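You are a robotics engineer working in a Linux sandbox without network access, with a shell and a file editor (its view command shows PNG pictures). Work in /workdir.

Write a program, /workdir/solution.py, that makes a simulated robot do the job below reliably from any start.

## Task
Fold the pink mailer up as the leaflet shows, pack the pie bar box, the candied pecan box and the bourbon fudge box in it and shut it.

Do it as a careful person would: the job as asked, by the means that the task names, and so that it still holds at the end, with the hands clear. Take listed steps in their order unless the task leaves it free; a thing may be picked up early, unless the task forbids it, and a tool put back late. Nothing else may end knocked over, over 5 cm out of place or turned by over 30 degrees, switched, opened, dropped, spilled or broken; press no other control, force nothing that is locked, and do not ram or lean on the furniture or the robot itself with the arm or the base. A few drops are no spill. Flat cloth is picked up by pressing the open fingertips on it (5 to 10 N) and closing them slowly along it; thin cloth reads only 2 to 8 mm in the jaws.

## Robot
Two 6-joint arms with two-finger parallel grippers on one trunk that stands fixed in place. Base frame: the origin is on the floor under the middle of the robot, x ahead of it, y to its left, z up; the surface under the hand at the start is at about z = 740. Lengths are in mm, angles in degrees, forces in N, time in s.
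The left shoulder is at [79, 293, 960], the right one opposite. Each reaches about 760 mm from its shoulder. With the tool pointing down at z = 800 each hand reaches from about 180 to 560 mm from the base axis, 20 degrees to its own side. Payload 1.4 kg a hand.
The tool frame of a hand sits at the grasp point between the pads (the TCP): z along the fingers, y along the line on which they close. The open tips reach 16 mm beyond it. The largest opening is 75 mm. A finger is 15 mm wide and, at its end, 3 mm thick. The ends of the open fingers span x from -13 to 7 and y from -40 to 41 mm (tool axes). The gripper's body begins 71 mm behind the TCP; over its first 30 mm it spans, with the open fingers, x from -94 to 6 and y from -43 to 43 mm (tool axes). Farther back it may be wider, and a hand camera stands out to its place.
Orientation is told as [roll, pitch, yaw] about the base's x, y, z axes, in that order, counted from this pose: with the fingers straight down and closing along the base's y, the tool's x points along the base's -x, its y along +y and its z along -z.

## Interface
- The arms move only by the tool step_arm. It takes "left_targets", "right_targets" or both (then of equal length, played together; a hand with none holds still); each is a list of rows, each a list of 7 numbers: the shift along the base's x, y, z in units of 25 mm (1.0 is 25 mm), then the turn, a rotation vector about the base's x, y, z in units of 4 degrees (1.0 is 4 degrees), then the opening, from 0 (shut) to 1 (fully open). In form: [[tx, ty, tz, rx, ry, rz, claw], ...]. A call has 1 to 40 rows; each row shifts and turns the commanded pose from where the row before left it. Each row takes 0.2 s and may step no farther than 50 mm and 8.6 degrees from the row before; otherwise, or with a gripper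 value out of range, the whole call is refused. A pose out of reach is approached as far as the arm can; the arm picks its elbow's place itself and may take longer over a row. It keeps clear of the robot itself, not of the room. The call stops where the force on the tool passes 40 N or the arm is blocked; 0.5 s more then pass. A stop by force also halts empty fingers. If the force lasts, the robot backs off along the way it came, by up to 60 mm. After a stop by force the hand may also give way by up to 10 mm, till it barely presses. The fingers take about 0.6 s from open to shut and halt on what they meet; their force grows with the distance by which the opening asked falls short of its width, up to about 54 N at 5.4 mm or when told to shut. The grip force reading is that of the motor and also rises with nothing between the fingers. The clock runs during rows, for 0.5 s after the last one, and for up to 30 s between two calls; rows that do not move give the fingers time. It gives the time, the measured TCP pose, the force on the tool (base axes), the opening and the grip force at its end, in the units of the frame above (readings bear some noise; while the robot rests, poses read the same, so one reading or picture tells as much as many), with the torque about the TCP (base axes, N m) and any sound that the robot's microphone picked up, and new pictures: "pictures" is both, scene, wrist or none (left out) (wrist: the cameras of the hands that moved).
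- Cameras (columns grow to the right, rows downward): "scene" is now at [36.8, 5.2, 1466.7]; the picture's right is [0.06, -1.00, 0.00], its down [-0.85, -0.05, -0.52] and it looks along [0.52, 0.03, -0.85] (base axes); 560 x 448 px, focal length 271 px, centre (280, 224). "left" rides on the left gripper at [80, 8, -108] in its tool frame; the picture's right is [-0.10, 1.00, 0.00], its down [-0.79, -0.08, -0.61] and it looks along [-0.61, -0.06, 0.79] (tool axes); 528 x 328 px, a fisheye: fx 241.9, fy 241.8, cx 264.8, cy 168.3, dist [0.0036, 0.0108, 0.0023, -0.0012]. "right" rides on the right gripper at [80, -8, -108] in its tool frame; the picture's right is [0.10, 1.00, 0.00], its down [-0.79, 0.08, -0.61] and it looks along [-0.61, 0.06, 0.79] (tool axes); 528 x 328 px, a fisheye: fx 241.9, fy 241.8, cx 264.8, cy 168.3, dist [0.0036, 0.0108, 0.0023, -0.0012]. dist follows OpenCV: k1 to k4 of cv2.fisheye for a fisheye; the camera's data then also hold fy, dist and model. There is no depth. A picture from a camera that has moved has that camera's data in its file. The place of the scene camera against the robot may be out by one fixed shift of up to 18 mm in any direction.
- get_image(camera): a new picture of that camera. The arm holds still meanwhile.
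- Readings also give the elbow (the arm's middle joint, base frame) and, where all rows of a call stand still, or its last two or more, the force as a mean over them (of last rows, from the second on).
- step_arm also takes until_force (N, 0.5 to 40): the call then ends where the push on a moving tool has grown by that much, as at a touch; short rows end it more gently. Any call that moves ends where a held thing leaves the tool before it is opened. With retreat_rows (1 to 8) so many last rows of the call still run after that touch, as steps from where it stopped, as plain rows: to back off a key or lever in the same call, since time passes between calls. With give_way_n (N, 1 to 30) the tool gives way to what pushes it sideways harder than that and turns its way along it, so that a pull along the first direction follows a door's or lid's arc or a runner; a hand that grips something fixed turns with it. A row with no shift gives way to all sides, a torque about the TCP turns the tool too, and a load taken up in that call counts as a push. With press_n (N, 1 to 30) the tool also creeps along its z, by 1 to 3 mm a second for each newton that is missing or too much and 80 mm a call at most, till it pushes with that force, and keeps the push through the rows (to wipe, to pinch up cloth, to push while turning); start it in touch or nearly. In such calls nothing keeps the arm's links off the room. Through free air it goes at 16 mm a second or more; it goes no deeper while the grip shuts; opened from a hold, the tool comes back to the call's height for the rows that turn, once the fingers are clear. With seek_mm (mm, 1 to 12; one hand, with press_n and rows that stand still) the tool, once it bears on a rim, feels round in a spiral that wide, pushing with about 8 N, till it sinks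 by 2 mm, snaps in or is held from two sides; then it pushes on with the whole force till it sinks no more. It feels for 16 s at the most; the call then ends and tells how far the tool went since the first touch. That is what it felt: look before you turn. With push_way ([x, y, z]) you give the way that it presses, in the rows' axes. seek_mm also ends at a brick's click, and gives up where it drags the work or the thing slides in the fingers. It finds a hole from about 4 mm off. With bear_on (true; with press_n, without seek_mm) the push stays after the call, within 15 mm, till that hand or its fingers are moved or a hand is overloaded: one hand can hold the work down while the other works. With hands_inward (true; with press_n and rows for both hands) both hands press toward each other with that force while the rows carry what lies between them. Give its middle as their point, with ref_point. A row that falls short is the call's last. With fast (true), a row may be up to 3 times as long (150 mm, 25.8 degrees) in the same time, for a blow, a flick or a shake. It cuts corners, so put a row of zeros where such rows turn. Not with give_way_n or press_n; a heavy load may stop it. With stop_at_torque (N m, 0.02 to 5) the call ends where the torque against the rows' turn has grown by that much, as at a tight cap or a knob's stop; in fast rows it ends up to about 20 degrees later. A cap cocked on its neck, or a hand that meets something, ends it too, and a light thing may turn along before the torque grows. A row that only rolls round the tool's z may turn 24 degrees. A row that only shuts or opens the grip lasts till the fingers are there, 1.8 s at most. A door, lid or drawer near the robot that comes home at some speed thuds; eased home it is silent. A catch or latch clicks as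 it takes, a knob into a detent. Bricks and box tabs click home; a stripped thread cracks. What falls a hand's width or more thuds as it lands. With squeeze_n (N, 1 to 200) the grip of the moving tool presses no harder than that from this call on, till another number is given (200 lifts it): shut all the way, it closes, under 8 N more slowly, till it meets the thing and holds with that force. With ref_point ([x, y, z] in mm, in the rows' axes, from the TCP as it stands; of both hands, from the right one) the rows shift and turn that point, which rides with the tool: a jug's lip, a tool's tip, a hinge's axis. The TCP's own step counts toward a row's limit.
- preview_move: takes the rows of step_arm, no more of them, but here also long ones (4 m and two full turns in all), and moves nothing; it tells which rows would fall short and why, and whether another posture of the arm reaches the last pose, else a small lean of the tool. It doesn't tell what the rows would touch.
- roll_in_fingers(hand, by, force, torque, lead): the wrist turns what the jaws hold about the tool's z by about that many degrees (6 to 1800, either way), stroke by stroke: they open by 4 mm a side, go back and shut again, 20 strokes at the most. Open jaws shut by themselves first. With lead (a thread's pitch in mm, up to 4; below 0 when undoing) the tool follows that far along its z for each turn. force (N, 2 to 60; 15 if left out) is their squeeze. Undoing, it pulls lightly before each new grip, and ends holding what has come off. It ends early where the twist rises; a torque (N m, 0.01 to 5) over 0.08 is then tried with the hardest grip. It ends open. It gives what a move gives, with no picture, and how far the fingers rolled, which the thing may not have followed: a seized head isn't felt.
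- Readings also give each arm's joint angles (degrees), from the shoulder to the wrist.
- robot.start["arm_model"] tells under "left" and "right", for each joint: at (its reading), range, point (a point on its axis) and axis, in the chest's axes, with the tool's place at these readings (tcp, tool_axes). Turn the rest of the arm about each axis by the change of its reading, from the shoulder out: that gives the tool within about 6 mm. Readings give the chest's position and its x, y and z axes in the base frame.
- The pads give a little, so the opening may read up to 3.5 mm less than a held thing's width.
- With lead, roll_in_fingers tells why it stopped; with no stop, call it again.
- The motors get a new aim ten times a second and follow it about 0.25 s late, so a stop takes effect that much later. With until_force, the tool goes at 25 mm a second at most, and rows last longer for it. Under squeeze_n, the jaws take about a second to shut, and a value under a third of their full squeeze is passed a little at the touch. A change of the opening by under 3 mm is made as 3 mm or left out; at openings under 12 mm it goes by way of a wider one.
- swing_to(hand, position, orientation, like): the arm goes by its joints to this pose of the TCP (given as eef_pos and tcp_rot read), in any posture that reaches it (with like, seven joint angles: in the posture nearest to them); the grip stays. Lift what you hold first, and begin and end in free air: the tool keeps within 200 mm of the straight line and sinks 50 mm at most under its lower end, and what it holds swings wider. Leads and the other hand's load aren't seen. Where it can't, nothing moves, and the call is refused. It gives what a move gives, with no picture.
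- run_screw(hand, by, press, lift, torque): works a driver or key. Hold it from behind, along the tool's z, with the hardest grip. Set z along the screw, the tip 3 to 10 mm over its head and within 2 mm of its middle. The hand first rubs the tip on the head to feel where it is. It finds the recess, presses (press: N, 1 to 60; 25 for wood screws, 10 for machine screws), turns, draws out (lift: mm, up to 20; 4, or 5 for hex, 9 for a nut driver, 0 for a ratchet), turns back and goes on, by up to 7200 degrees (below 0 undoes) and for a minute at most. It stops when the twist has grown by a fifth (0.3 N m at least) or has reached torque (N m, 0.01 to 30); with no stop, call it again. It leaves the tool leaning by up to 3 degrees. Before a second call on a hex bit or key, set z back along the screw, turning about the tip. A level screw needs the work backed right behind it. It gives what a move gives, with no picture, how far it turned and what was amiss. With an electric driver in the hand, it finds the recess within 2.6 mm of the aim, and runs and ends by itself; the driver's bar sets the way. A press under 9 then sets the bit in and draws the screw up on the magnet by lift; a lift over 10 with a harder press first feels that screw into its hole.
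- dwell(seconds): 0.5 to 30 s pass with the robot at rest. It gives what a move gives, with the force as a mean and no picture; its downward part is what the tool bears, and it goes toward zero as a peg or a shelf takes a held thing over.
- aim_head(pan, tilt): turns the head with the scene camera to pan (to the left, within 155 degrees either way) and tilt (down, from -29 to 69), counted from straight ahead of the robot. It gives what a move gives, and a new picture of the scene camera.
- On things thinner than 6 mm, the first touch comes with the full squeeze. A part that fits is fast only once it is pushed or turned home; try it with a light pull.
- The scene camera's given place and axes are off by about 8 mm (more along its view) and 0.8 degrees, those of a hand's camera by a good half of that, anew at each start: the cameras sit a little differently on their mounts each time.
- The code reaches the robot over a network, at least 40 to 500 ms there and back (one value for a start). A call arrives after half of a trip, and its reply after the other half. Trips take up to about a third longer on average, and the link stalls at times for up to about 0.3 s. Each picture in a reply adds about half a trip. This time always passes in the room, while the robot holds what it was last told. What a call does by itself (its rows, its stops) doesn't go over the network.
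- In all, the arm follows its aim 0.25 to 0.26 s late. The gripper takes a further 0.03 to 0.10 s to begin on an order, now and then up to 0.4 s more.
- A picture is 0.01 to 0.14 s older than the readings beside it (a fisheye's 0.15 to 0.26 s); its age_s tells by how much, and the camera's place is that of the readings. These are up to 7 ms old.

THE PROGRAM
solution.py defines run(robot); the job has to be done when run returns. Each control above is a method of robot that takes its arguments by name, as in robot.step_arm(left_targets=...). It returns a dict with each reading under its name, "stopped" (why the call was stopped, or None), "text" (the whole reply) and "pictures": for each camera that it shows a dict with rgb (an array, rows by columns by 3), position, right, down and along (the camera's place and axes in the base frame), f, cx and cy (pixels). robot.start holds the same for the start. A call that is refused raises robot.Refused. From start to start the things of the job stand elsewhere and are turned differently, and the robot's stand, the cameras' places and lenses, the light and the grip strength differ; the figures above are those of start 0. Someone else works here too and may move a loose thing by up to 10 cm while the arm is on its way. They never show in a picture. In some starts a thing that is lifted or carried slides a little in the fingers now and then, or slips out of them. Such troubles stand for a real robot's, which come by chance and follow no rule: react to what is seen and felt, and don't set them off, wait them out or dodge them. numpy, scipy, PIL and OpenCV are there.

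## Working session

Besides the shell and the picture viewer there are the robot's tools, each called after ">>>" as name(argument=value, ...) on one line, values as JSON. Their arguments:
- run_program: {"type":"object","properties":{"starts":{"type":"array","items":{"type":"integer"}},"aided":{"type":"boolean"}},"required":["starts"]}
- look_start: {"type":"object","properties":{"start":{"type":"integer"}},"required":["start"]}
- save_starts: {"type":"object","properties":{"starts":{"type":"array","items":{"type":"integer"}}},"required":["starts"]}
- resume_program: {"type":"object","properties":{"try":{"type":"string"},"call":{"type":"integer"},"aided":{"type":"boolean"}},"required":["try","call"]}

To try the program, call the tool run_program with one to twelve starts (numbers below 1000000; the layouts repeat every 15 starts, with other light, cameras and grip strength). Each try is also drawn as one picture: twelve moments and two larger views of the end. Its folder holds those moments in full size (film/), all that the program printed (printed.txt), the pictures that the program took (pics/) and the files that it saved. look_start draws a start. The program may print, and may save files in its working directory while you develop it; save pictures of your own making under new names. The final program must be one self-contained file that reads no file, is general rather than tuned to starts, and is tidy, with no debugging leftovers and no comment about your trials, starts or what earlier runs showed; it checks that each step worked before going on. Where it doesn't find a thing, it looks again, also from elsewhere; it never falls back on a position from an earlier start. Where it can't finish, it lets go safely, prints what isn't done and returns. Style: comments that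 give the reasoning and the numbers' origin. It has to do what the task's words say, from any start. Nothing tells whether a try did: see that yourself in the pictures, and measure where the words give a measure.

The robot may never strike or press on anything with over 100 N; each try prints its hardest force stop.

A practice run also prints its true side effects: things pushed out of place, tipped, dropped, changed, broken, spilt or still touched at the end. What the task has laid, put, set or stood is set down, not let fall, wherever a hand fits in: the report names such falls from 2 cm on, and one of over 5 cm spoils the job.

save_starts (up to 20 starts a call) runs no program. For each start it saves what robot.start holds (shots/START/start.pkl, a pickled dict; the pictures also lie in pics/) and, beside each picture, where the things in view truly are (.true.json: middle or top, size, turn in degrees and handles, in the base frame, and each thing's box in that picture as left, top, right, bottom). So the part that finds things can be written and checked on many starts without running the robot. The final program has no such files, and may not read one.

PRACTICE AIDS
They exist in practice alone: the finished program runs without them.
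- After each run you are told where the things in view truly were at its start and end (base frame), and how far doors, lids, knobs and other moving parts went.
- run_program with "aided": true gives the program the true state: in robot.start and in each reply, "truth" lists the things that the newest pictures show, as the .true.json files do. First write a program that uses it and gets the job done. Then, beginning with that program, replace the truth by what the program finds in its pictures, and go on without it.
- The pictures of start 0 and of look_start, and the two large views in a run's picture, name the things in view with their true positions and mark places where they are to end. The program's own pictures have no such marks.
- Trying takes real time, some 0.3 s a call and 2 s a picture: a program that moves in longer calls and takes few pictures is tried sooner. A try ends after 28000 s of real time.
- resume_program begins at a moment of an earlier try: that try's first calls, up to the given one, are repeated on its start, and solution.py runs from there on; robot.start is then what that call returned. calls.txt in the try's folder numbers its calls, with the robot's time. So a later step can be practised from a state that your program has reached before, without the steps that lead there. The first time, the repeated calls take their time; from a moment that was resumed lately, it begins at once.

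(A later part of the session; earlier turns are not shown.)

>>> run_program(starts=[10,13,4,9], aided=true)

```text
start 10: the program ran to its end; ended at 301 s after 111 calls; force stops 0; side effects: none; picture: runs/075_start10/film.png
truly, at the start (base frame, mm): pink mailer middle [403.0, 2.0, 741.0], turned -95.0 degrees; pie bar box middle [452.0, 451.0, 750.0], turned -39.0 degrees; pink mailer inside top [407.0, 2.0, 743.0], turned -95.0 degrees; candied pecan box middle [526.0, 282.0, 750.0], turned -170.0 degrees; bourbon fudge box middle [488.0, -385.0, 750.0], turned -78.0 degrees; pink mailer left front ear middle [320.0, 139.0, 741.0], turned to -0.0 degrees (shut 90.0, open 0.0); pink mailer left inner wall middle [421.0, 206.0, 741.0], turned to 0.0 degrees (shut 90.0, open 0.0); pink mailer left wall top middle [418.0, 171.0, 741.0], turned to 0.0 degrees (shut 90.0, open 0.0); pink mailer left outer wall middle [415.0, 137.0, 741.0], turned to 0.0 degrees (shut 90.0, open 0.0); pink mailer right front ear middle [297.0, -117.0, 741.0], turned to -0.0 degrees (shut 90.0, open 0.0); pink mailer front wall middle [308.0, 11.0, 741.0], turned to 0.0 degrees (shut 90.0, open 0.0); pink mailer left back ear middle [508.0, 122.0, 741.0], turned to 0.0 degrees (shut 90.0, open 0.0); pink mailer right outer wall middle [390.0, -132.0, 741.0], turned to 0.0 degrees (shut 90.0, open 0.0); pink mailer right wall top middle [387.0, -167.0, 741.0], turned to 0.0 degrees (shut 90.0, open 0.0); pink mailer right inner wall middle [384.0, -201.0, 741.0], turned to 0.0 degrees (shut 90.0, open 0.0); pink mailer back wall middle [498.0, -7.0, 741.0], turned to -0.0 degrees (shut 90.0, open 0.0)
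truly, at the end (base frame, mm): pink mailer middle [391.0, 39.0, 741.0], turned -178.0 degrees; pie bar box middle [452.0, 451.0, 750.0], turned -39.0 degrees; pink mailer inside top [391.0, 35.0, 743.0], turned -178.0 degrees; candied pecan box middle [380.0, 499.0, 750.0], turned -90.0 degrees; bourbon fudge box middle [424.0, -435.0, 750.0], turned -90.0 degrees; pink mailer tuck flap middle [403.0, -240.0, 742.0], turned to -0.0 degrees (shut 90.0, open 0.0); pink mailer lid middle [399.0, -150.0, 742.0], turned to 0.0 degrees (shut 90.0, open 0.0); pink mailer front wall middle [387.0, 135.0, 742.0], turned to 0.0 degrees (shut 90.0, open 0.0); pink mailer right lid wing middle [284.0, -156.0, 742.0], turned to 0.1 degrees (shut 90.0, open 0.0); pink mailer left lid wing middle [515.0, -146.0, 742.0], turned to 0.2 degrees (shut 90.0, open 0.0); pink mailer left front ear middle [516.0, 139.0, 742.0], turned to 0.0 degrees (shut 90.0, open 0.0); pink mailer right front ear middle [259.0, 128.0, 742.0], turned to 0.1 degrees (shut 90.0, open 0.0); pink mailer back wall middle [395.0, -56.0, 741.0], turned to -0.0 degrees (shut 90.0, open 0.0); pink mailer right back ear middle [267.0, -60.0, 742.0], turned to 0.3 degrees (shut 90.0, open 0.0); pink mailer left back ear middle [524.0, -49.0, 742.0], turned to 0.2 degrees (shut 90.0, open 0.0); pink mailer left outer wall middle [526.0, 45.0, 742.0], turned to 0.0 degrees (shut 90.0, open 0.0)
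truly, parts that move: pink mailer left front ear turns from 90 (shut) to 0 (open) degrees: -0 at the start, -0.1 to 0.1 on the way, 0 at the end; pink mailer left inner wall turns from 90 (shut) to 0 (open) degrees: 0 at the start, 0 to 0 on the way, 0 at the end; pink mailer left wall top turns from 90 (shut) to 0 (open) degrees: 0 at the start, 0 to 0.3 on the way, 0.3 at the end; pink mailer left outer wall turns from 90 (shut) to 0 (open) degrees: 0 at the start, 0 to 0.1 on the way, 0 at the end; pink mailer right front ear turns from 90 (shut) to 0 (open) degrees: -0 at the start, -0 to 0.1 on the way, 0.1 at the end; pink mailer front wall turns from 90 (shut) to 0 (open) degrees: 0 at the start, 0 to 0.1 on the way, 0 at the end; pink mailer left back ear turns from 90 (shut) to 0 (open) degrees: 0 at the start, 0 to 0.2 on the way, 0.2 at the end; pink mailer right outer wall turns from 90 (shut) to 0 (open) degrees: 0 at the start, 0 to 0.1 on the way, 0.1 at the end
  ! 23 lower:941 stopped in row 5 (right hand): the force on the tool changed by as much as was asked; the commanded 
  ! 32 lower:941 stopped in row 5 (left hand): the force on the tool changed by as much as was asked; the commanded p
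  FAILED 56 prise_lid FAILED the fingertip did not catch the edge
  FAILED 72 prise_lid FAILED the fingertip did not catch the edge
  FAILED 87 prise_lid FAILED the fingertip did not catch the edge
  FAILED 102 prise_lid FAILED the fingertip did not catch the edge
Not finished: ('prise_lid',) did not work

start 13: the program ran to its end; ended at 318 s after 114 calls; force stops 0; side effects: none; picture: runs/075_start13/film.png
truly, at the start (base frame, mm): pink mailer middle [452.0, 54.0, 741.0], turned -124.0 degrees; pie bar box middle [409.0, 417.0, 750.0], turned 73.0 degrees; pink mailer inside top [456.0, 51.0, 743.0], turned -124.0 degrees; candied pecan box middle [692.0, 342.0, 750.0], turned 9.0 degrees; bourbon fudge box middle [503.0, -201.0, 750.0], turned 48.0 degrees; pink mailer right front ear middle [302.0, 0.0, 741.0], turned to -0.0 degrees (shut 90.0, open 0.0); pink mailer right inner wall middle [338.0, -115.0, 741.0], turned to 0.0 degrees (shut 90.0, open 0.0); pink mailer right wall top middle [357.0, -87.0, 741.0], turned to 0.0 degrees (shut 90.0, open 0.0); pink mailer right outer wall middle [377.0, -58.0, 741.0], turned to 0.0 degrees (shut 90.0, open 0.0); pink mailer front wall middle [373.0, 107.0, 741.0], turned to 0.0 degrees (shut 90.0, open 0.0); pink mailer right back ear middle [458.0, -106.0, 741.0], turned to 0.0 degrees (shut 90.0, open 0.0); pink mailer left front ear middle [446.0, 213.0, 741.0], turned to -0.0 degrees (shut 90.0, open 0.0); pink mailer back wall middle [531.0, 0.0, 741.0], turned to -0.0 degrees (shut 90.0, open 0.0); pink mailer right lid wing middle [545.0, -149.0, 741.0], turned to 0.0 degrees (shut 90.0, open 0.0); pink mailer left outer wall middle [528.0, 165.0, 741.0], turned to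 0.0 degrees (shut 90.0, open 0.0); pink mailer left wall top middle [548.0, 194.0, 741.0], turned to 0.0 degrees (shut 90.0, open 0.0)
truly, at the end (base frame, mm): pink mailer middle [412.0, 46.0, 742.0], turned 179.0 degrees; pie bar box middle [409.0, 417.0, 750.0], turned 73.0 degrees; pink mailer inside top [412.0, 42.0, 743.0], turned 179.0 degrees; candied pecan box middle [479.0, 506.0, 750.0], turned 91.0 degrees; bourbon fudge box middle [431.0, -432.0, 750.0], turned 91.0 degrees; pink mailer tuck flap middle [409.0, -234.0, 742.0], turned to -0.0 degrees (shut 90.0, open 0.0); pink mailer lid middle [410.0, -144.0, 742.0], turned to 0.0 degrees (shut 90.0, open 0.0); pink mailer front wall middle [413.0, 141.0, 742.0], turned to 0.0 degrees (shut 90.0, open 0.0); pink mailer right lid wing middle [295.0, -144.0, 742.0], turned to 0.1 degrees (shut 90.0, open 0.0); pink mailer right front ear middle [284.0, 141.0, 742.0], turned to 0.0 degrees (shut 90.0, open 0.0); pink mailer left lid wing middle [526.0, -146.0, 742.0], turned to 0.1 degrees (shut 90.0, open 0.0); pink mailer back wall middle [411.0, -50.0, 741.0], turned to -0.0 degrees (shut 90.0, open 0.0); pink mailer left front ear middle [541.0, 139.0, 742.0], turned to 0.0 degrees (shut 90.0, open 0.0); pink mailer right back ear middle [282.0, -47.0, 742.0], turned to 0.2 degrees (shut 90.0, open 0.0); pink mailer right outer wall middle [277.0, 47.0, 742.0], turned to 0.0 degrees (shut 90.0, open 0.0); pink mailer left back ear middle [540.0, -50.0, 742.0], turned to 0.1 degrees (shut 90.0, open 0.0)
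truly, parts that move: pink mailer right front ear turns from 90 (shut) to 0 (open) degrees: -0 at the start, -0 to -0 on the way, 0 at the end; pink mailer right inner wall turns from 90 (shut) to 0 (open) degrees: 0 at the start, 0 to 0 on the way, -0 at the end; pink mailer right wall top turns from 90 (shut) to 0 (open) degrees: 0 at the start, 0 to 0 on the way, -0 at the end; pink mailer right outer wall turns from 90 (shut) to 0 (open) degrees: 0 at the start, 0 to 0.1 on the way, 0 at the end; pink mailer front wall turns from 90 (shut) to 0 (open) degrees: 0 at the start, 0 to 0.1 on the way, 0 at the end; pink mailer right back ear turns from 90 (shut) to 0 (open) degrees: 0 at the start, 0 to 0.2 on the way, 0.2 at the end; pink mailer left front ear turns from 90 (shut) to 0 (open) degrees: -0 at the start, -0 to 0.1 on the way, 0 at the end; pink mailer back wall turns from 90 (shut) to 0 (open) degrees: -0 at the start, -0 to 0.1 on the way, -0 at the end
  ! 36 lower:941 stopped in row 5 (right hand): the force on the tool changed by as much as was asked; the commanded 
  FAILED 59 prise_lid FAILED the fingertip did not catch the edge
  FAILED 75 prise_lid FAILED the fingertip did not catch the edge
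  FAILED 90 prise_lid FAILED the fingertip did not catch the edge
  FAILED 106 prise_lid FAILED the fingertip did not catch the edge
Not finished: ('prise_lid',) did not work

start 4: the program ran to its end; ended at 1034 s after 369 calls; force stops 0; side effects: none; picture: runs/075_start4/film.png
truly, at the start (base frame, mm): pink mailer middle [428.0, -13.0, 741.0], turned -130.0 degrees; pie bar box middle [386.0, 239.0, 750.0], turned -38.0 degrees; pink mailer inside top [431.0, -16.0, 743.0], turned -130.0 degrees; candied pecan box middle [382.0, 495.0, 750.0], turned 92.0 degrees; bourbon fudge box middle [528.0, -297.0, 750.0], turned 78.0 degrees; pink mailer front wall middle [355.0, 48.0, 741.0], turned to 0.0 degrees (shut 90.0, open 0.0); pink mailer left front ear middle [437.0, 146.0, 741.0], turned to -0.0 degrees (shut 90.0, open 0.0); pink mailer right front ear middle [273.0, -52.0, 741.0], turned to -0.0 degrees (shut 90.0, open 0.0); pink mailer left outer wall middle [514.0, 91.0, 741.0], turned to 0.0 degrees (shut 90.0, open 0.0); pink mailer left wall top middle [536.0, 118.0, 741.0], turned to 0.0 degrees (shut 90.0, open 0.0); pink mailer left inner wall middle [558.0, 144.0, 741.0], turned to 0.0 degrees (shut 90.0, open 0.0); pink mailer right lid wing middle [502.0, -224.0, 741.0], turned to 0.0 degrees (shut 90.0, open 0.0); pink mailer right outer wall middle [342.0, -117.0, 741.0], turned to 0.0 degrees (shut 90.0, open 0.0); pink mailer right back ear middle [419.0, -172.0, 741.0], turned to 0.0 degrees (shut 90.0, open 0.0); pink mailer right inner wall middle [298.0, -171.0, 741.0], turned to 0.0 degrees (shut 90.0, open 0.0); pink mailer right wall top middle [320.0, -144.0, 741.0], turned to 0.0 degrees (shut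 90.0, open 0.0)
truly, at the end (base frame, mm): pink mailer middle [387.0, -1.0, 741.0], turned -89.0 degrees; pie bar box middle [479.0, 419.0, 750.0], turned -89.0 degrees; pink mailer inside top [391.0, -1.0, 743.0], turned -89.0 degrees; candied pecan box middle [394.0, -53.0, 753.0], turned 97.0 degrees; bourbon fudge box middle [427.0, -442.0, 750.0], turned 90.0 degrees; pink mailer left lid wing middle [472.0, 116.0, 864.0], turned to 0.2 degrees (shut 90.0, open 0.0); pink mailer right lid wing middle [476.0, -115.0, 864.0], turned to 0.1 degrees (shut 90.0, open 0.0); pink mailer right wall top middle [389.0, -101.0, 805.0], turned to 79.7 degrees (shut 90.0, open 0.0); pink mailer left wall top middle [385.0, 99.0, 805.0], turned to 84.6 degrees (shut 90.0, open 0.0); pink mailer right outer wall middle [389.0, -104.0, 773.0], turned to 89.6 degrees (shut 90.0, open 0.0); pink mailer right inner wall middle [389.0, -97.0, 775.0], turned to 99.6 degrees (shut 90.0, open 0.0); pink mailer left outer wall middle [385.0, 103.0, 773.0], turned to 89.6 degrees (shut 90.0, open 0.0); pink mailer left inner wall middle [385.0, 96.0, 774.0], turned to 94.7 degrees (shut 90.0, open 0.0); pink mailer tuck flap middle [486.0, 1.0, 947.0], turned to 43.0 degrees (shut 90.0, open 0.0); pink mailer lid middle [474.0, 1.0, 863.0], turned to -20.3 degrees (shut 90.0, open 0.0); pink mailer front wall middle [322.0, -2.0, 773.0], turned to 89.3 degrees (shut 90.0, open 0.0)
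truly, parts that move: pink mailer front wall turns from 90 (shut) to 0 (open) degrees: 0 at the start, 0 to 158.5 on the way, 89.3 at the end; pink mailer left front ear turns from 90 (shut) to 0 (open) degrees: -0 at the start, -66.4 to 159 on the way, 89.6 at the end; pink mailer right front ear turns from 90 (shut) to 0 (open) degrees: -0 at the start, -66.4 to 171.8 on the way, 89.6 at the end; pink mailer left outer wall turns from 90 (shut) to 0 (open) degrees: 0 at the start, 0 to 90.4 on the way, 89.6 at the end; pink mailer left wall top turns from 90 (shut) to 0 (open) degrees: 0 at the start, 0 to 99.4 on the way, 84.6 at the end; pink mailer left inner wall turns from 90 (shut) to 0 (open) degrees: 0 at the start, 0 to 98.9 on the way, 94.7 at the end; pink mailer right lid wing turns from 90 (shut) to 0 (open) degrees: 0 at the start, -0.1 to 0.2 on the way, 0.1 at the end; pink mailer right outer wall turns from 90 (shut) to 0 (open) degrees: 0 at the start, -0.1 to 91 on the way, 89.6 at the end
  ! 23 lower:941 stopped in row 5 (right hand): the force on the tool changed by as much as was asked; the commanded 
  FAILED 111 carry[] FAILED the front wall is not between the jaws
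Not finished: ('spread',) did not work

start 9: the program ran to its end; ended at 269 s after 81 calls; force stops 0; side effects: none; picture: runs/075_start9/film.png
truly, at the start (base frame, mm): pink mailer middle [412.0, -146.0, 741.0], turned -37.0 degrees; pie bar box middle [375.0, 321.0, 750.0], turned 17.0 degrees; pink mailer inside top [414.0, -143.0, 743.0], turned -37.0 degrees; candied pecan box middle [476.0, 441.0, 750.0], turned -13.0 degrees; bourbon fudge box middle [409.0, -345.0, 750.0], turned 44.0 degrees; pink mailer left outer wall middle [304.0, -65.0, 741.0], turned to 0.0 degrees (shut 90.0, open 0.0); pink mailer left wall top middle [276.0, -44.0, 741.0], turned to 0.0 degrees (shut 90.0, open 0.0); pink mailer left lid wing middle [434.0, 75.0, 741.0], turned to 0.0 degrees (shut 90.0, open 0.0); pink mailer left front ear middle [252.0, -144.0, 741.0], turned to -0.0 degrees (shut 90.0, open 0.0); pink mailer left inner wall middle [249.0, -24.0, 741.0], turned to 0.0 degrees (shut 90.0, open 0.0); pink mailer left back ear middle [366.0, 6.0, 741.0], turned to 0.0 degrees (shut 90.0, open 0.0); pink mailer front wall middle [354.0, -222.0, 741.0], turned to 0.0 degrees (shut 90.0, open 0.0); pink mailer back wall middle [469.0, -70.0, 741.0], turned to -0.0 degrees (shut 90.0, open 0.0); pink mailer lid middle [526.0, 5.0, 741.0], turned to 0.0 degrees (shut 90.0, open 0.0); pink mailer tuck flap middle [580.0, 77.0, 741.0], turned to -0.0 degrees (shut 90.0, open 0.0); pink mailer right outer wall middle [520.0, -228.0, 741.0], turned to 0.0 degrees (shut 90.0, open 0.0)
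truly, at the end (base frame, mm): pink mailer middle [362.0, 31.0, 742.0], turned -173.0 degrees; pie bar box middle [372.0, 494.0, 750.0], turned 90.0 degrees; pink mailer inside top [363.0, 27.0, 743.0], turned -173.0 degrees; candied pecan box middle [476.0, 441.0, 750.0], turned -13.0 degrees; bourbon fudge box middle [424.0, -442.0, 750.0], turned 89.0 degrees; pink mailer tuck flap middle [395.0, -246.0, 742.0], turned to -0.0 degrees (shut 90.0, open 0.0); pink mailer lid middle [384.0, -157.0, 742.0], turned to 0.0 degrees (shut 90.0, open 0.0); pink mailer front wall middle [351.0, 126.0, 742.0], turned to 0.0 degrees (shut 90.0, open 0.0); pink mailer right lid wing middle [270.0, -172.0, 742.0], turned to 0.1 degrees (shut 90.0, open 0.0); pink mailer left front ear middle [479.0, 140.0, 742.0], turned to -0.0 degrees (shut 90.0, open 0.0); pink mailer left lid wing middle [499.0, -144.0, 742.0], turned to 0.2 degrees (shut 90.0, open 0.0); pink mailer back wall middle [373.0, -64.0, 742.0], turned to -0.0 degrees (shut 90.0, open 0.0); pink mailer right front ear middle [223.0, 110.0, 742.0], turned to 0.2 degrees (shut 90.0, open 0.0); pink mailer right back ear middle [245.0, -77.0, 742.0], turned to 0.1 degrees (shut 90.0, open 0.0); pink mailer left outer wall middle [496.0, 47.0, 742.0], turned to -0.0 degrees (shut 90.0, open 0.0); pink mailer left back ear middle [501.0, -47.0, 742.0], turned to 0.2 degrees (shut 90.0, open 0.0)
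truly, parts that move: pink mailer left outer wall turns from 90 (shut) to 0 (open) degrees: 0 at the start, 0 to 0.1 on the way, -0 at the end; pink mailer left wall top turns from 90 (shut) to 0 (open) degrees: 0 at the start, -0.1 to 0 on the way, -0 at the end; pink mailer left lid wing turns from 90 (shut) to 0 (open) degrees: 0 at the start, 0 to 0.2 on the way, 0.2 at the end; pink mailer left front ear turns from 90 (shut) to 0 (open) degrees: -0 at the start, -0 to 0.1 on the way, -0 at the end; pink mailer left inner wall turns from 90 (shut) to 0 (open) degrees: 0 at the start, 0 to 0.1 on the way, 0 at the end; pink mailer left back ear turns from 90 (shut) to 0 (open) degrees: 0 at the start, 0 to 0.2 on the way, 0.2 at the end; pink mailer front wall turns from 90 (shut) to 0 (open) degrees: 0 at the start, 0 to 0.1 on the way, 0 at the end; pink mailer back wall turns from 90 (shut) to 0 (open) degrees: -0 at the start, -0.1 to -0 on the way, -0 at the end
  ! 23 lower:941 stopped in row 5 (right hand): the force on the tool changed by as much as was asked; the commanded 
  ! 32 lower:941 stopped in row 5 (left hand): the force on the tool changed by as much as was asked; the commanded p
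Not finished: ('move for', 'prise_lid') did not work
```

```bash
cd /workdir; ./tr 075/10 48 56 140; ./tr 073/10 48 57 140; ./tr 075/13 52 59 140;  grep "^==" runs/075_start9/trace.txt | cut -c1-120
```

```text
48 survey:797 l[-220,7,220]F[1,-2,-2]w0 r[292,-17,218]F[-0,-1,-1]w0 M[394,36,-87] 
49 survey:815
== 49 drag[] M[394,36,-87]  | m0.91 e[1,-2,-0]
50 prise_lid:1144 l[101,-11,50]F[-2,-2,1]w0 r[298,3,43]F[0,2,0]w44
51 hold:1104 l[103,-10,26]F[1,2,0]w0
52 hold:1105 l[100,-13,5]F[-4,-1,8]w0
53 hold:1107 l[96,-15,1]F[2,1,18]w0
54 prise_lid:1151 r[298,5,20]F[1,-3,3]w44
55 prise_lid:1152 r[298,1,4]F[1,2,12]w44
56 prise_lid:1153 r[293,1,2]F[12,-2,14]w45
48 hold:1067 l[101,-11,26]F[-1,-1,2]w0
49 hold:1068 l[99,-14,5]F[-4,-2,9]w0
50 hold:1070 l[96,-17,1]F[0,1,18]w0
51 prise_lid:1114 r[296,4,20]F[0,-0,2]w44
52 prise_lid:1115 r[296,1,4]F[-0,-2,9]w44 M[399,32,-88] 
53 prise_lid:1116 r[289,1,3]F[11,-2,12]w45 M[399,32,-88] 
54 prise_lid:1122 r[283,0,34]F[6,-1,-2]w44
55 prise_lid:1122 r[262,1,95]F[8,1,-0]w44
56 prise_lid:1124 r[288,3,117]F[-0,3,0]w44
57 prise_lid:1125 l[96,-20,49]F[0,-1,-2]w0
52 survey:797 l[-217,-27,218]F[-1,0,-2]w0 r[292,-18,218]F[-0,-1,-1]w0 M[414,42,-90] 
== 52 drag[] M[414,42,-90]  | m0.93 e[0,-0,-0]
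53 prise_lid:1144 l[101,-10,54]F[-3,-4,2]w0 r[300,3,45]F[1,-2,2]w44
54 hold:1104 l[103,-10,27]F[-2,-2,1]w0
55 hold:1105 l[100,-12,5]F[-2,-1,6]w0
56 hold:1107 l[95,-13,1]F[2,1,18]w0
57 prise_lid:1151 r[298,3,19]F[1,-1,2]w44
58 prise_lid:1152 r[300,0,4]F[1,-2,12]w44
59 prise_lid:1153 r[293,0,3]F[12,-2,16]w45
== 37 park['pie bar'] M[412,-146,53]  | m0.97 e[0,0,0]
== 43 drag[] M[342,-49,10]  | m0.96 e[1,-0,0]
== 48 drag[] M[274,-15,-28]  | m0.89 e[2,0,-0]
== 53 drag[] M[278,5,-55]  | m0.81 e[3,1,-0]
== 58 drag[] M[281,6,-58]  | m0.81 e[3,-0,-1]
== 63 drag[] M[324,32,-76]  | m0.87 e[3,-1,-0]
== 70 drag[] M[336,33,-79]  | m0.89 e[3,-1,0]
== 75 drag[] M[349,32,-81]  | m0.90 e[3,-1,-0]
== 81 drag[] M[362,31,-83]  | m0.94 e[2,-0,-0]
```

```bash
cd /workdir && grep -E "^==|packed|^--" runs/075_start4/trace.txt | sed -E 's/ (Lou|Rou|Lfe|Rfe|Lbe|Rbe)(89|90|88)//g' | cut -c1-175
```

```text
-- 17 goods pie [382,238,54]e[-4,-2,2] can [387,498,0]e[5,3,-2] bou [525,-296,168]e[-3,1,0]
-- 26 goods pie [382,236,54]e[-4,-3,2] can [382,496,4]e[0,1,2] bou [422,-439,0]e[-5,3,0]
-- 35 goods pie [477,418,4]e[-2,-1,3] can [381,496,0]e[-1,2,-2] bou [422,-438,0]e[-5,4,0]
== 38 park['pie bar'] M[428,-12,-39]  | m0.92 e[0,0,0]
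== 44 drag[] M[429,19,-87]  | m0.91 e[0,-0,1]
== 49 drag[] M[409,28,-90]  | m0.90 e[0,-1,1]
== 62 prise_lid M[408,29,-89] li5 | m0.89 e[-0,-2,-0]
== 76 crease_tuck M[407,28,-89] li6 tu55 | m0.89 e[-0,-1,0]
== 86 crease_front M[408,29,-89] fr16 li6 tu54 | m0.89 e[-0,-0,1]
== 101 raise_walls M[409,37,-89] fr94 ba92 tu43 Lfe-36 Lbe-27 Rfe-36 Rbe-27 | m0.85 e[0,-1,-0]
== 108 carry[] M[400,-17,-28] fr94 ba92 tu55 Lfe-36 Lbe-27 Rfe-36 Rbe-27 | m0.91 e[1,1,1] tu-17
== 116 carry[] FAILED M[538,54,-18] fr94 ba92 tu55 Lfe-36 Lbe-27 Rfe-36 Rbe-27 | m0.82 e[0,-1,0] fr-16 tu+14 Lfe+7 Rfe+26
== 123 carry[] M[440,-7,0] fr94 ba92 tu56 Lfe-36 Lbe-27 Rfe-36 Rbe-26 | m0.93 e[-0,0,1]
== 132 fold_ear[1, -1] M[450,-16,-8] fr81 ba86 tu55 Lfe86 Lbe-26 Rfe-32 Rbe-26 | m0.96 e[0,-1,0]
== 140 carry[] M[435,1,0] fr81 ba86 tu55 Lfe86 Lbe-26 Rfe-32 Rbe-26 | m0.94 e[-0,-0,0]
== 149 fold_ear[1, 1] M[440,6,0] fr82 ba79 tu55 Lfe86 Lbe83 Rfe-32 Rbe-26 | m0.94 e[1,-1,0]
== 159 fold_ear[-1, -1] M[453,13,7] fr62 ba80 tu55 Lfe85 Lbe83 Rfe91 Rbe-26 | m0.91 e[-1,1,1] Rfe-9
== 165 carry[] M[437,4,1] fr62 ba80 tu55 Lfe85 Lbe83 Rfe91 Rbe-26 | m0.94 e[-0,1,0] Rfe-9
== 174 fold_ear[-1, 1] M[438,3,1] fr77 ba80 tu55 Lfe85 Lbe83 Rfe91 Rbe158 | m0.95 e[-0,1,0] Rfe-9
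== 181 crease_side[-1] M[438,3,1] fr77 ba80 tu55 Lfe85 Lbe83 Rbe158 Rou21 | m0.95 e[-1,1,1] Rfe-7
== 205 roll_side[-1] M[438,9,2] fr89 ba85 tu55 Lfe85 Lbe83 Rto70 Rin109 | m0.90 e[1,-1,1] Rto+20 Rin-20
== 230 roll_side[-1] M[441,10,4] fr88 ba84 tu55 Lfe85 Lbe83 Rto76 Rin103 | m0.90 e[0,-1,0] Rto+13 Rin-14
== 248 roll_side[-1] M[443,12,4] fr89 ba88 tu55 Lfe85 Lbe82 Rto80 Rin99 | m0.97 e[1,-1,1] Rto+9 Rin-10
== 257 open_lid M[446,14,3] fr89 ba84 li-48 tu43 Lfe85 Lbe82 Rto80 Rin99 | m0.91 e[2,-1,1] Rto+10
== 264 crease_side[1] M[445,16,4] fr89 ba84 li-48 tu43 Lfe85 Lbe82 Lou20 Rto80 Rin99 | m0.94 e[1,-2,0]
== 289 roll_side[1] M[446,14,2] fr89 ba88 li-22 tu43 Lfe87 Lbe86 Lou51 Lto56 Lin41 Rto80 Rin99 | m0.85 e[2,-1,1] Lto+42 Lin+49
== 314 roll_side[1] M[450,10,1] fr89 ba88 li-20 tu43 Lfe86 Lbe86 Lou52 Lto56 Lin52 Rto80 Rin99 | m0.81 e[0,-1,1] Lou-7 Lto-29 Lin+37
== 333 roll_side[1] M[450,8,0] fr89 ba89 li-20 tu43 Lto85 Lin95 Rto80 Rin100 | m0.83 e[-0,-1,1] Lwi-7 Lto+20
   packed pie T[29,411,10,1]t0[71,46,80] can T[-68,487,10,2]t0 bou T[-23,-450,10,0]t0
== 340 carry[] M[387,1,1] fr89 ba89 li-20 tu43 Lto85 Lin95 Rto80 Rin100 | m0.92 e[1,1,0]
   packed pie T[99,416,10,0]t0[63,47,-89] can T[4,494,10,1]t0 bou T[32,-444,10,-1]t0
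-- 342 goods can [382,496,4]e[0,1,2] bou [422,-438,0]e[-5,4,0]
== 351 pack['candied pecan'] M[387,1,1] fr89 ba89 li-20 tu43 Lto85 Lin95 Rto80 Rin100 | m0.95 e[1,1,0]
   packed pie T[99,416,10,0]t0[66,46,87] can T[5,-28,13,1]t0[1,-31,1] bou T[32,-444,10,-1]t0
== 355 spread M[387,0,1] fr89 ba89 li-20 tu43 Lto85 Lin95 Rto80 Rin100 | m0.94 e[1,1,0]
   packed pie T[99,417,10,0]t0[62,28,-89] can T[6,-49,13,5]t0[4,-53,7] bou T[32,-443,10,-1]t0
== 360 spread M[387,-1,1] fr89 ba89 li-20 tu43 Lto85 Lin95 Rto80 Rin100 | m0.94 e[1,1,0]
   packed pie T[99,418,10,0]t0[66,32,87] can T[6,-49,13,5]t0[4,-53,3] bou T[32,-442,10,-1]t0
== 364 spread M[387,-1,1] fr89 ba89 li-20 tu43 Lto85 Lin95 Rto80 Rin100 | m0.96 e[1,1,0]
   packed pie T[99,418,10,0]t0[65,45,75] can T[6,-52,13,6]t0[7,-55,3] bou T[32,-442,10,-1]t0
== 369 spread M[387,-1,1] fr89 ba89 li-20 tu43 Lto85 Lin95 Rto80 Rin100 | m0.96 e[1,1,0]
   packed pie T[99,418,10,0]t0[62,25,-85] can T[6,-52,13,6]t0[2,-57,5] bou T[32,-442,10,-1]t0
```

```bash
cd /workdir && ./tr 075/4 182 248 400 | grep -v "seize\|let_go\|survey\|^==" | sed -E 's/ (Lfe|Lbe|tu)[0-9]+//g; s/roll_side:13/r/; s/the commanded.*//' | cut -c1-150
```

```text
185 hold_front:1299 l[-68,44,36]F[-1,2,6]w2 M[438,3,1] fr90 ba80 Rfe90 Rbe81
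186 r20 r[-8,-219,15]F[2,-1,-1]w0
187 r21 r[-8,-127,74]F[-0,-2,-0]w62 M[438,3,1] fr90 Rfe90 Rbe89 Rou88 Rto5 Rin4
188 r23 r[-10,-88,77]F[0,-6,3]w62 M[438,6,2] fr89 ba80 Rfe98 Rbe92 Rou91 Rto35 Rin12
189 r24 r[-5,-82,54]F[-4,-7,5]w50 M[440,9,3] fr89 ba82 Rfe111 Rbe98 Rou91 Rto77 Rin18
190 r26 l[-67,42,37]F[-1,1,3]w2 r[1,-84,33]F[1,-1,1]w42 M[440,10,3] fr90 ba83 Rfe92 Rbe94 Rou90 Rto79 Rin57 stopped in row 7 (right hand): the held th
191 r26 l[-69,43,36]F[2,1,12]w2 r[1,-87,23]F[-2,-5,6]w30 M[440,10,3] fr89 ba85 Rfe91 Rbe91 Rou90 Rto89 Rin66
192 r28 r[1,-96,23]F[3,-2,-0]w14 M[440,11,3] fr89 ba85 Rfe91 Rbe90 Rou90 Rto71 Rin103
193 r30 r[-6,-92,35]F[-0,1,-1]w30
194 r31 r[-11,-99,35]F[1,0,0]w14 M[439,10,3] fr89 ba85 Rfe90 Rbe90 Rou89 Rto75 Rin96
195 r32 r[-12,-100,32]F[-3,-2,13]w15 M[439,10,3] fr89 ba85 Rfe90 Rbe90 Rou89 Rto75 Rin96
196 r33 r[-11,-100,24]F[-2,1,18]w15 M[439,10,3] fr89 ba85 Rfe90 Rbe90 Rou90 Rto73 Rin98
197 r30 r[-7,-92,35]F[0,1,-2]w30
198 r31 r[-11,-100,35]F[2,2,0]w13 M[439,10,3] fr89 ba85 Rfe90 Rbe90 Rou90 Rto72 Rin101
199 r32 r[-13,-101,31]F[-2,-0,12]w13 M[439,10,3] fr89 ba85 Rfe90 Rbe90 Rou90 Rto72 Rin102
200 r33 r[-13,-102,20]F[1,1,9]w9 M[439,10,3] fr89 ba85 Rfe90 Rbe90 Rou90 Rto72 Rin108
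201 r38 r[-40,-188,150]F[1,-0,-2]w0
202 r39 l[-67,47,38]F[4,-2,1]w2
209 hold_front:1299 l[-67,45,39]F[0,-2,16]w2 M[439,7,3] fr89 ba84 Rou51 Rin63
210 r20 r[-8,-214,16]F[1,-1,0]w0
211 r21 r[-9,-123,73]F[1,0,-3]w65 M[439,7,3] fr89 ba84 Rou51 Rto47 Rin63
212 r23 r[-8,-86,74]F[-4,-8,4]w65 M[440,9,3] fr89 ba84 Rou90 Rto47 Rin63
213 r24 r[-4,-83,49]F[3,-6,0]w49 M[441,12,4] fr89 ba84 Rou90 Rto48 Rin64
214 r26 r[-1,-86,20]F[-1,-7,5]w31 M[441,12,4] fr89 ba84 Rou90 Rto69 Rin88
215 r28 l[-67,40,41]F[-1,1,1]w2 r[0,-98,20]F[0,-0,0]w15 M[441,11,4] fr89 ba84 Rou90 Rto70 Rin105 stopped in row 4 (right hand): the held thing left th
216 r28 l[-69,43,39]F[1,1,16]w2 r[-1,-96,20]F[-1,-3,-2]w14 M[441,11,4] fr89 ba84 Rou90 Rto69 Rin105
217 r30 r[-4,-93,35]F[1,-0,-2]w30
218 r31 r[-9,-99,36]F[1,-1,2]w12 M[441,11,4] fr89 ba84 Rou90 Rto69 Rin105
219 r32 r[-10,-100,33]F[-2,-1,13]w12 M[441,11,4] fr89 ba84 Rou90 Rto69 Rin106
220 r33 r[-13,-101,20]F[-1,-0,9]w9 M[441,11,4] fr89 ba84 Rou90 Rto70 Rin110
221 r30 r[-6,-94,35]F[-2,-0,-2]w30
222 r31 r[-11,-100,36]F[-1,-2,-0]w12 M[441,11,4] fr89 ba84 Rou90 Rto69 Rin106
223 r32 r[-12,-100,33]F[-0,-1,12]w11 M[441,11,4] fr89 ba84 Rou90 Rto69 Rin106
224 r33 r[-15,-101,21]F[-1,-1,11]w9 M[441,11,4] fr88 ba84 Rou90 Rto76 Rin105
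225 r38 r[-39,-189,150]F[4,1,0]w0
226 r39 l[-66,43,41]F[3,-3,-0]w2
234 hold_front:1299 l[-68,41,37]F[2,-1,10]w2 M[444,10,3] fr89 ba84 Rou90 Rto76 Rin103
235 r20 r[-7,-217,14]F[1,-1,1]w0
236 r21 r[-11,-125,72]F[2,-1,-1]w65 M[444,10,3] fr89 ba84 Rbe90 Rou90 Rto76 Rin103
237 r23 r[-12,-87,74]F[-0,-7,3]w65 M[444,12,4] fr89 ba84 Rbe90 Rou90 Rto76 Rin103
238 r24 r[-6,-82,49]F[-4,-7,3]w52 M[444,14,5] fr89 ba84 Rbe90 Rou90 Rto76 Rin103
239 r26 r[-3,-87,17]F[2,-3,2]w31 M[444,14,5] fr89 ba84 Rbe90 Rou90 Rto76 Rin103
240 r28 r[-2,-96,18]F[1,0,-3]w14 M[444,14,5] fr89 ba84 Rbe90 Rou90 Rto76 Rin103
241 r30 r[-7,-98,34]F[1,0,-2]w30
242 r31 r[-12,-102,35]F[-0,-1,-0]w9 M[444,14,5] fr89 ba84 Rbe90 Rou90 Rto76 Rin104
243 r32 r[-13,-103,31]F[-3,1,16]w9 M[444,14,5] fr89 ba88 Rbe90 Rou90 Rto80 Rin100 heard: click, click
244 r33 r[-12,-103,22]F[-1,-0,17]w9 M[444,14,5] fr89 ba88 Rbe90 Rou90 Rto81 Rin99
245 r38 r[-39,-191,148]F[-2,-0,-1]w0
246 r39 l[-65,42,39]F[-3,2,1]w2
```

```bash
cd /workdir && ./tr 075/4 265 333 400 | grep -v "seize\|let_go\|survey\|^==\|packed" | sed -E 's/ (Rfe|Rbe|Rou|Rto|Rin|tu|li-)[0-9]+//g; s/roll_side:13/r/; s/the commanded.*//' | cut -c1-130; sed -n '1322,1340p' solution.py | cut -c1-110 | cat -n | sed 's/^ *//' 
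```

```text
268 hold_front:1299 r[-66,-47,36]F[2,-0,12]w2 M[445,17,4] fr89 ba88 Lfe85 Lbe82 Lou20
269 r20 l[-7,214,15]F[0,1,2]w0
270 r21 l[-8,124,75]F[-1,2,1]w65 M[445,17,4] fr89 ba88 Lfe89 Lbe89 Lou88 Lto5 Lin4
271 r23 l[-10,85,77]F[-7,10,6]w65 M[447,14,3] fr89 ba88 Lfe90 Lbe90 Lou90 Lto32 Lin13
272 r24 l[-5,81,53]F[-2,7,3]w50 M[449,10,1] fr89 ba88 Lfe91 Lbe90 Lou90 Lto83 Lin11
273 r26 l[0,88,25]F[0,1,0]w30 r[-65,-45,38]F[-1,-1,3]w2 M[449,10,1] fr89 ba88 Lfe90 Lbe90 Lou90 Lto99 Lin54 stopped in row 12 (lef
274 r26 l[-1,86,23]F[-1,6,6]w30 r[-67,-46,36]F[1,-5,15]w2 M[449,10,1] fr89 ba88 Lfe90 Lbe90 Lou90 Lto99 Lin54
275 r28 l[-0,91,23]F[-1,5,5]w20 M[449,10,1] fr89 ba88 Lfe90 Lbe90 Lou90 Lto85 Lin80
276 r30 l[-5,91,36]F[0,-2,-2]w30
277 r31 l[-11,96,36]F[2,0,-0]w18 M[448,12,2] fr89 ba88 Lfe90 Lbe90 Lou89 Lto92 Lin72
278 r32 l[-13,96,32]F[-4,1,21]w18 M[448,12,2] fr89 ba88 Lfe90 Lbe90 Lou89 Lto91 Lin73
279 r33 l[-12,96,25]F[-4,2,23]w20 M[448,12,2] fr89 ba88 Lfe90 Lbe90 Lou90 Lto88 Lin76
280 r30 l[-6,91,34]F[1,-2,-1]w30
281 r31 l[-12,96,34]F[2,-2,-0]w19 M[448,12,2] fr89 ba88 Lfe90 Lbe90 Lou89 Lto91 Lin73
282 r32 l[-13,97,31]F[-4,1,20]w19 M[448,12,2] fr89 ba88 Lfe90 Lbe90 Lou89 Lto91 Lin73
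283 r33 l[-13,96,23]F[-5,1,20]w21 M[448,12,2] fr89 ba88 Lfe90 Lbe90 Lou89 Lto88 Lin76
284 r38 l[-41,188,150]F[4,-2,-1]w0
285 r39 r[-66,-44,38]F[2,-1,4]w2
293 hold_front:1299 r[-65,-46,37]F[0,1,13]w2 M[448,15,3] fr89 ba88 Lfe86 Lbe86 Lou51 Lin41
294 r20 l[-4,212,16]F[-1,-0,3]w0
295 r21 l[-8,123,74]F[-2,1,-3]w65 M[448,15,3] fr89 ba88 Lfe86 Lbe86 Lou52 Lto56 Lin41
296 r23 l[-9,84,75]F[-0,8,5]w65 M[449,13,2] fr89 ba88 Lfe90 Lbe90 Lou90 Lto56 Lin41
297 r24 l[-4,81,50]F[-2,6,2]w49 M[450,10,1] fr89 ba88 Lfe90 Lbe90 Lou90 Lto61 Lin43
298 r26 l[-1,88,20]F[0,1,-0]w30 r[-66,-42,39]F[-0,-0,2]w2 M[451,10,1] fr89 ba88 Lfe90 Lbe90 Lou89 Lto92 Lin64 stopped in row 12 (l
299 r26 l[-1,85,19]F[1,3,4]w30 r[-66,-45,37]F[1,-2,13]w2 M[450,10,1] fr89 ba88 Lfe90 Lbe90 Lou90 Lto92 Lin64
300 r28 l[-0,93,21]F[3,1,-2]w16 M[450,10,1] fr89 ba88 Lfe90 Lbe90 Lou90 Lto73 Lin98
301 r30 l[-5,91,36]F[1,-3,-2]w30
302 r31 l[-11,97,36]F[0,1,0]w16 M[450,10,1] fr89 ba88 Lfe90 Lbe90 Lou89 Lto82 Lin86
303 r32 l[-12,97,33]F[-3,1,19]w16 M[450,10,1] fr89 ba88 Lfe90 Lbe90 Lou89 Lto81 Lin86
304 r33 l[-12,97,23]F[-1,1,16]w17 M[450,10,1] fr89 ba88 Lfe90 Lbe90 Lou89 Lto78 Lin92
305 r30 l[-6,92,35]F[-1,-2,-2]w30
306 r31 l[-12,97,35]F[3,-2,-0]w16 M[450,10,1] fr89 ba88 Lfe90 Lbe90 Lou89 Lto81 Lin87
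307 r32 l[-13,98,32]F[-3,-0,20]w16 M[450,10,1] fr89 ba88 Lfe90 Lbe90 Lou89 Lto80 Lin88
308 r33 l[-13,98,21]F[0,0,14]w16 M[450,10,1] fr89 ba88 Lfe90 Lbe90 Lou89 Lto76 Lin95
309 r38 l[-39,187,150]F[3,-1,0]w0
310 r39 r[-65,-43,39]F[-1,-1,0]w2
318 hold_front:1299 r[-66,-47,38]F[1,0,12]w2 M[448,13,2] fr89 ba89 Lfe86 Lbe86 Lou51 Lin52
319 r20 l[-6,215,16]F[1,0,1]w0
320 r21 l[-8,120,76]F[3,-0,-2]w65 M[448,13,1] fr89 ba89 Lfe87 Lbe86 Lou54 Lto56 Lin52
321 r23 l[-7,84,75]F[-3,8,4]w65 M[449,11,1] fr89 ba89 Lfe90 Lbe90 Lou90 Lto56 Lin52
322 r24 l[-1,81,49]F[4,5,0]w49 M[450,8,0] fr89 ba89 Lfe90 Lbe90 Lou90 Lto56 Lin52
323 r26 l[2,84,21]F[-2,5,5]w31 M[450,8,0] fr89 ba89 Lfe90 Lbe90 Lou90 Lto82 Lin73
324 r28 l[1,96,21]F[-0,0,-0]w14 r[-65,-46,39]F[-0,-2,2]w2 M[451,8,0] fr89 ba89 Lfe90 Lbe90 Lou90 Lto80 Lin99 heard: click, click s
325 r28 l[0,94,21]F[2,2,-1]w14 r[-66,-48,37]F[-0,0,15]w2 M[451,8,0] fr89 ba89 Lfe90 Lbe90 Lou90 Lto80 Lin99
326 r30 l[-5,96,35]F[3,-2,-2]w30
327 r31 l[-9,99,35]F[-1,-0,-0]w9 M[451,8,0] fr89 ba89 Lfe90 Lbe90 Lou90 Lto82 Lin99
328 r32 l[-11,99,32]F[-2,0,15]w9 M[451,8,0] fr89 ba89 Lfe90 Lbe90 Lou90 Lto82 Lin99
329 r33 l[-11,100,24]F[-1,-1,15]w9 M[451,8,0] fr89 ba89 Lfe90 Lbe90 Lou90 Lto84 Lin96
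330 r38 l[-39,187,151]F[4,-1,0]w0
331 r39 r[-66,-46,39]F[-0,1,4]w2
1	                  for t, w in ((12, 0), (30, 0), (50, 20), (70, 62), (88, 64))], step=12, hold=1)
2	    via(bot, s, outside(55, 64, 46, 6), step=8, hold=1)
3	    via(bot, s, outside(48, 62, 40, 7), outside(42, 57, 34, 7), outside(31, 50, 30, 6), step=6, turn=3, hold=1
4	    # The tabs scrape over the floor for the last 20 degrees: the inner finger pushes low and pulls up a littl
5	    via(bot, s, outside(24, 50, 26, 5), outside(16, 45, 19, 5), outside(8, 38, 15, 5), outside(2, 31, 13, 5),
6	        step=6, turn=3, hold=1)
7	    via(bot, s, outside(0, 22, 13, 3, 4), outside(0, 14, 15, 3, 4), step=6, turn=3, hold=2)
8	    for _ in range(2):
9	        via(bot, s, astride(30, 20), astride(30, 36), step=8)
10	        via(bot, s, astride(0, 36), step=4, hold=3, squeeze_n=10)
11	        via(bot, s, astride(0, 30, 8), step=4, hold=2)
12	        via(bot, s, astride(0, 22, 12), step=4, hold=2)
13	        if bot.latched[s] + bot.clicks - clicks >= 2:
14	            break
15	    bot.latched[s] += bot.clicks - clicks
16	    here = bot.here(s).but(w=36)
17	    via(bot, s, here, here, bot.way((-35, s * 99, 100), R(0), 36), bot.way((-40, s * 190, 150), R(15)), step=1
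18	    via(bot, -s, bot.here(-s).but(2 * UP))
19	    let_go(bot, -s)
```

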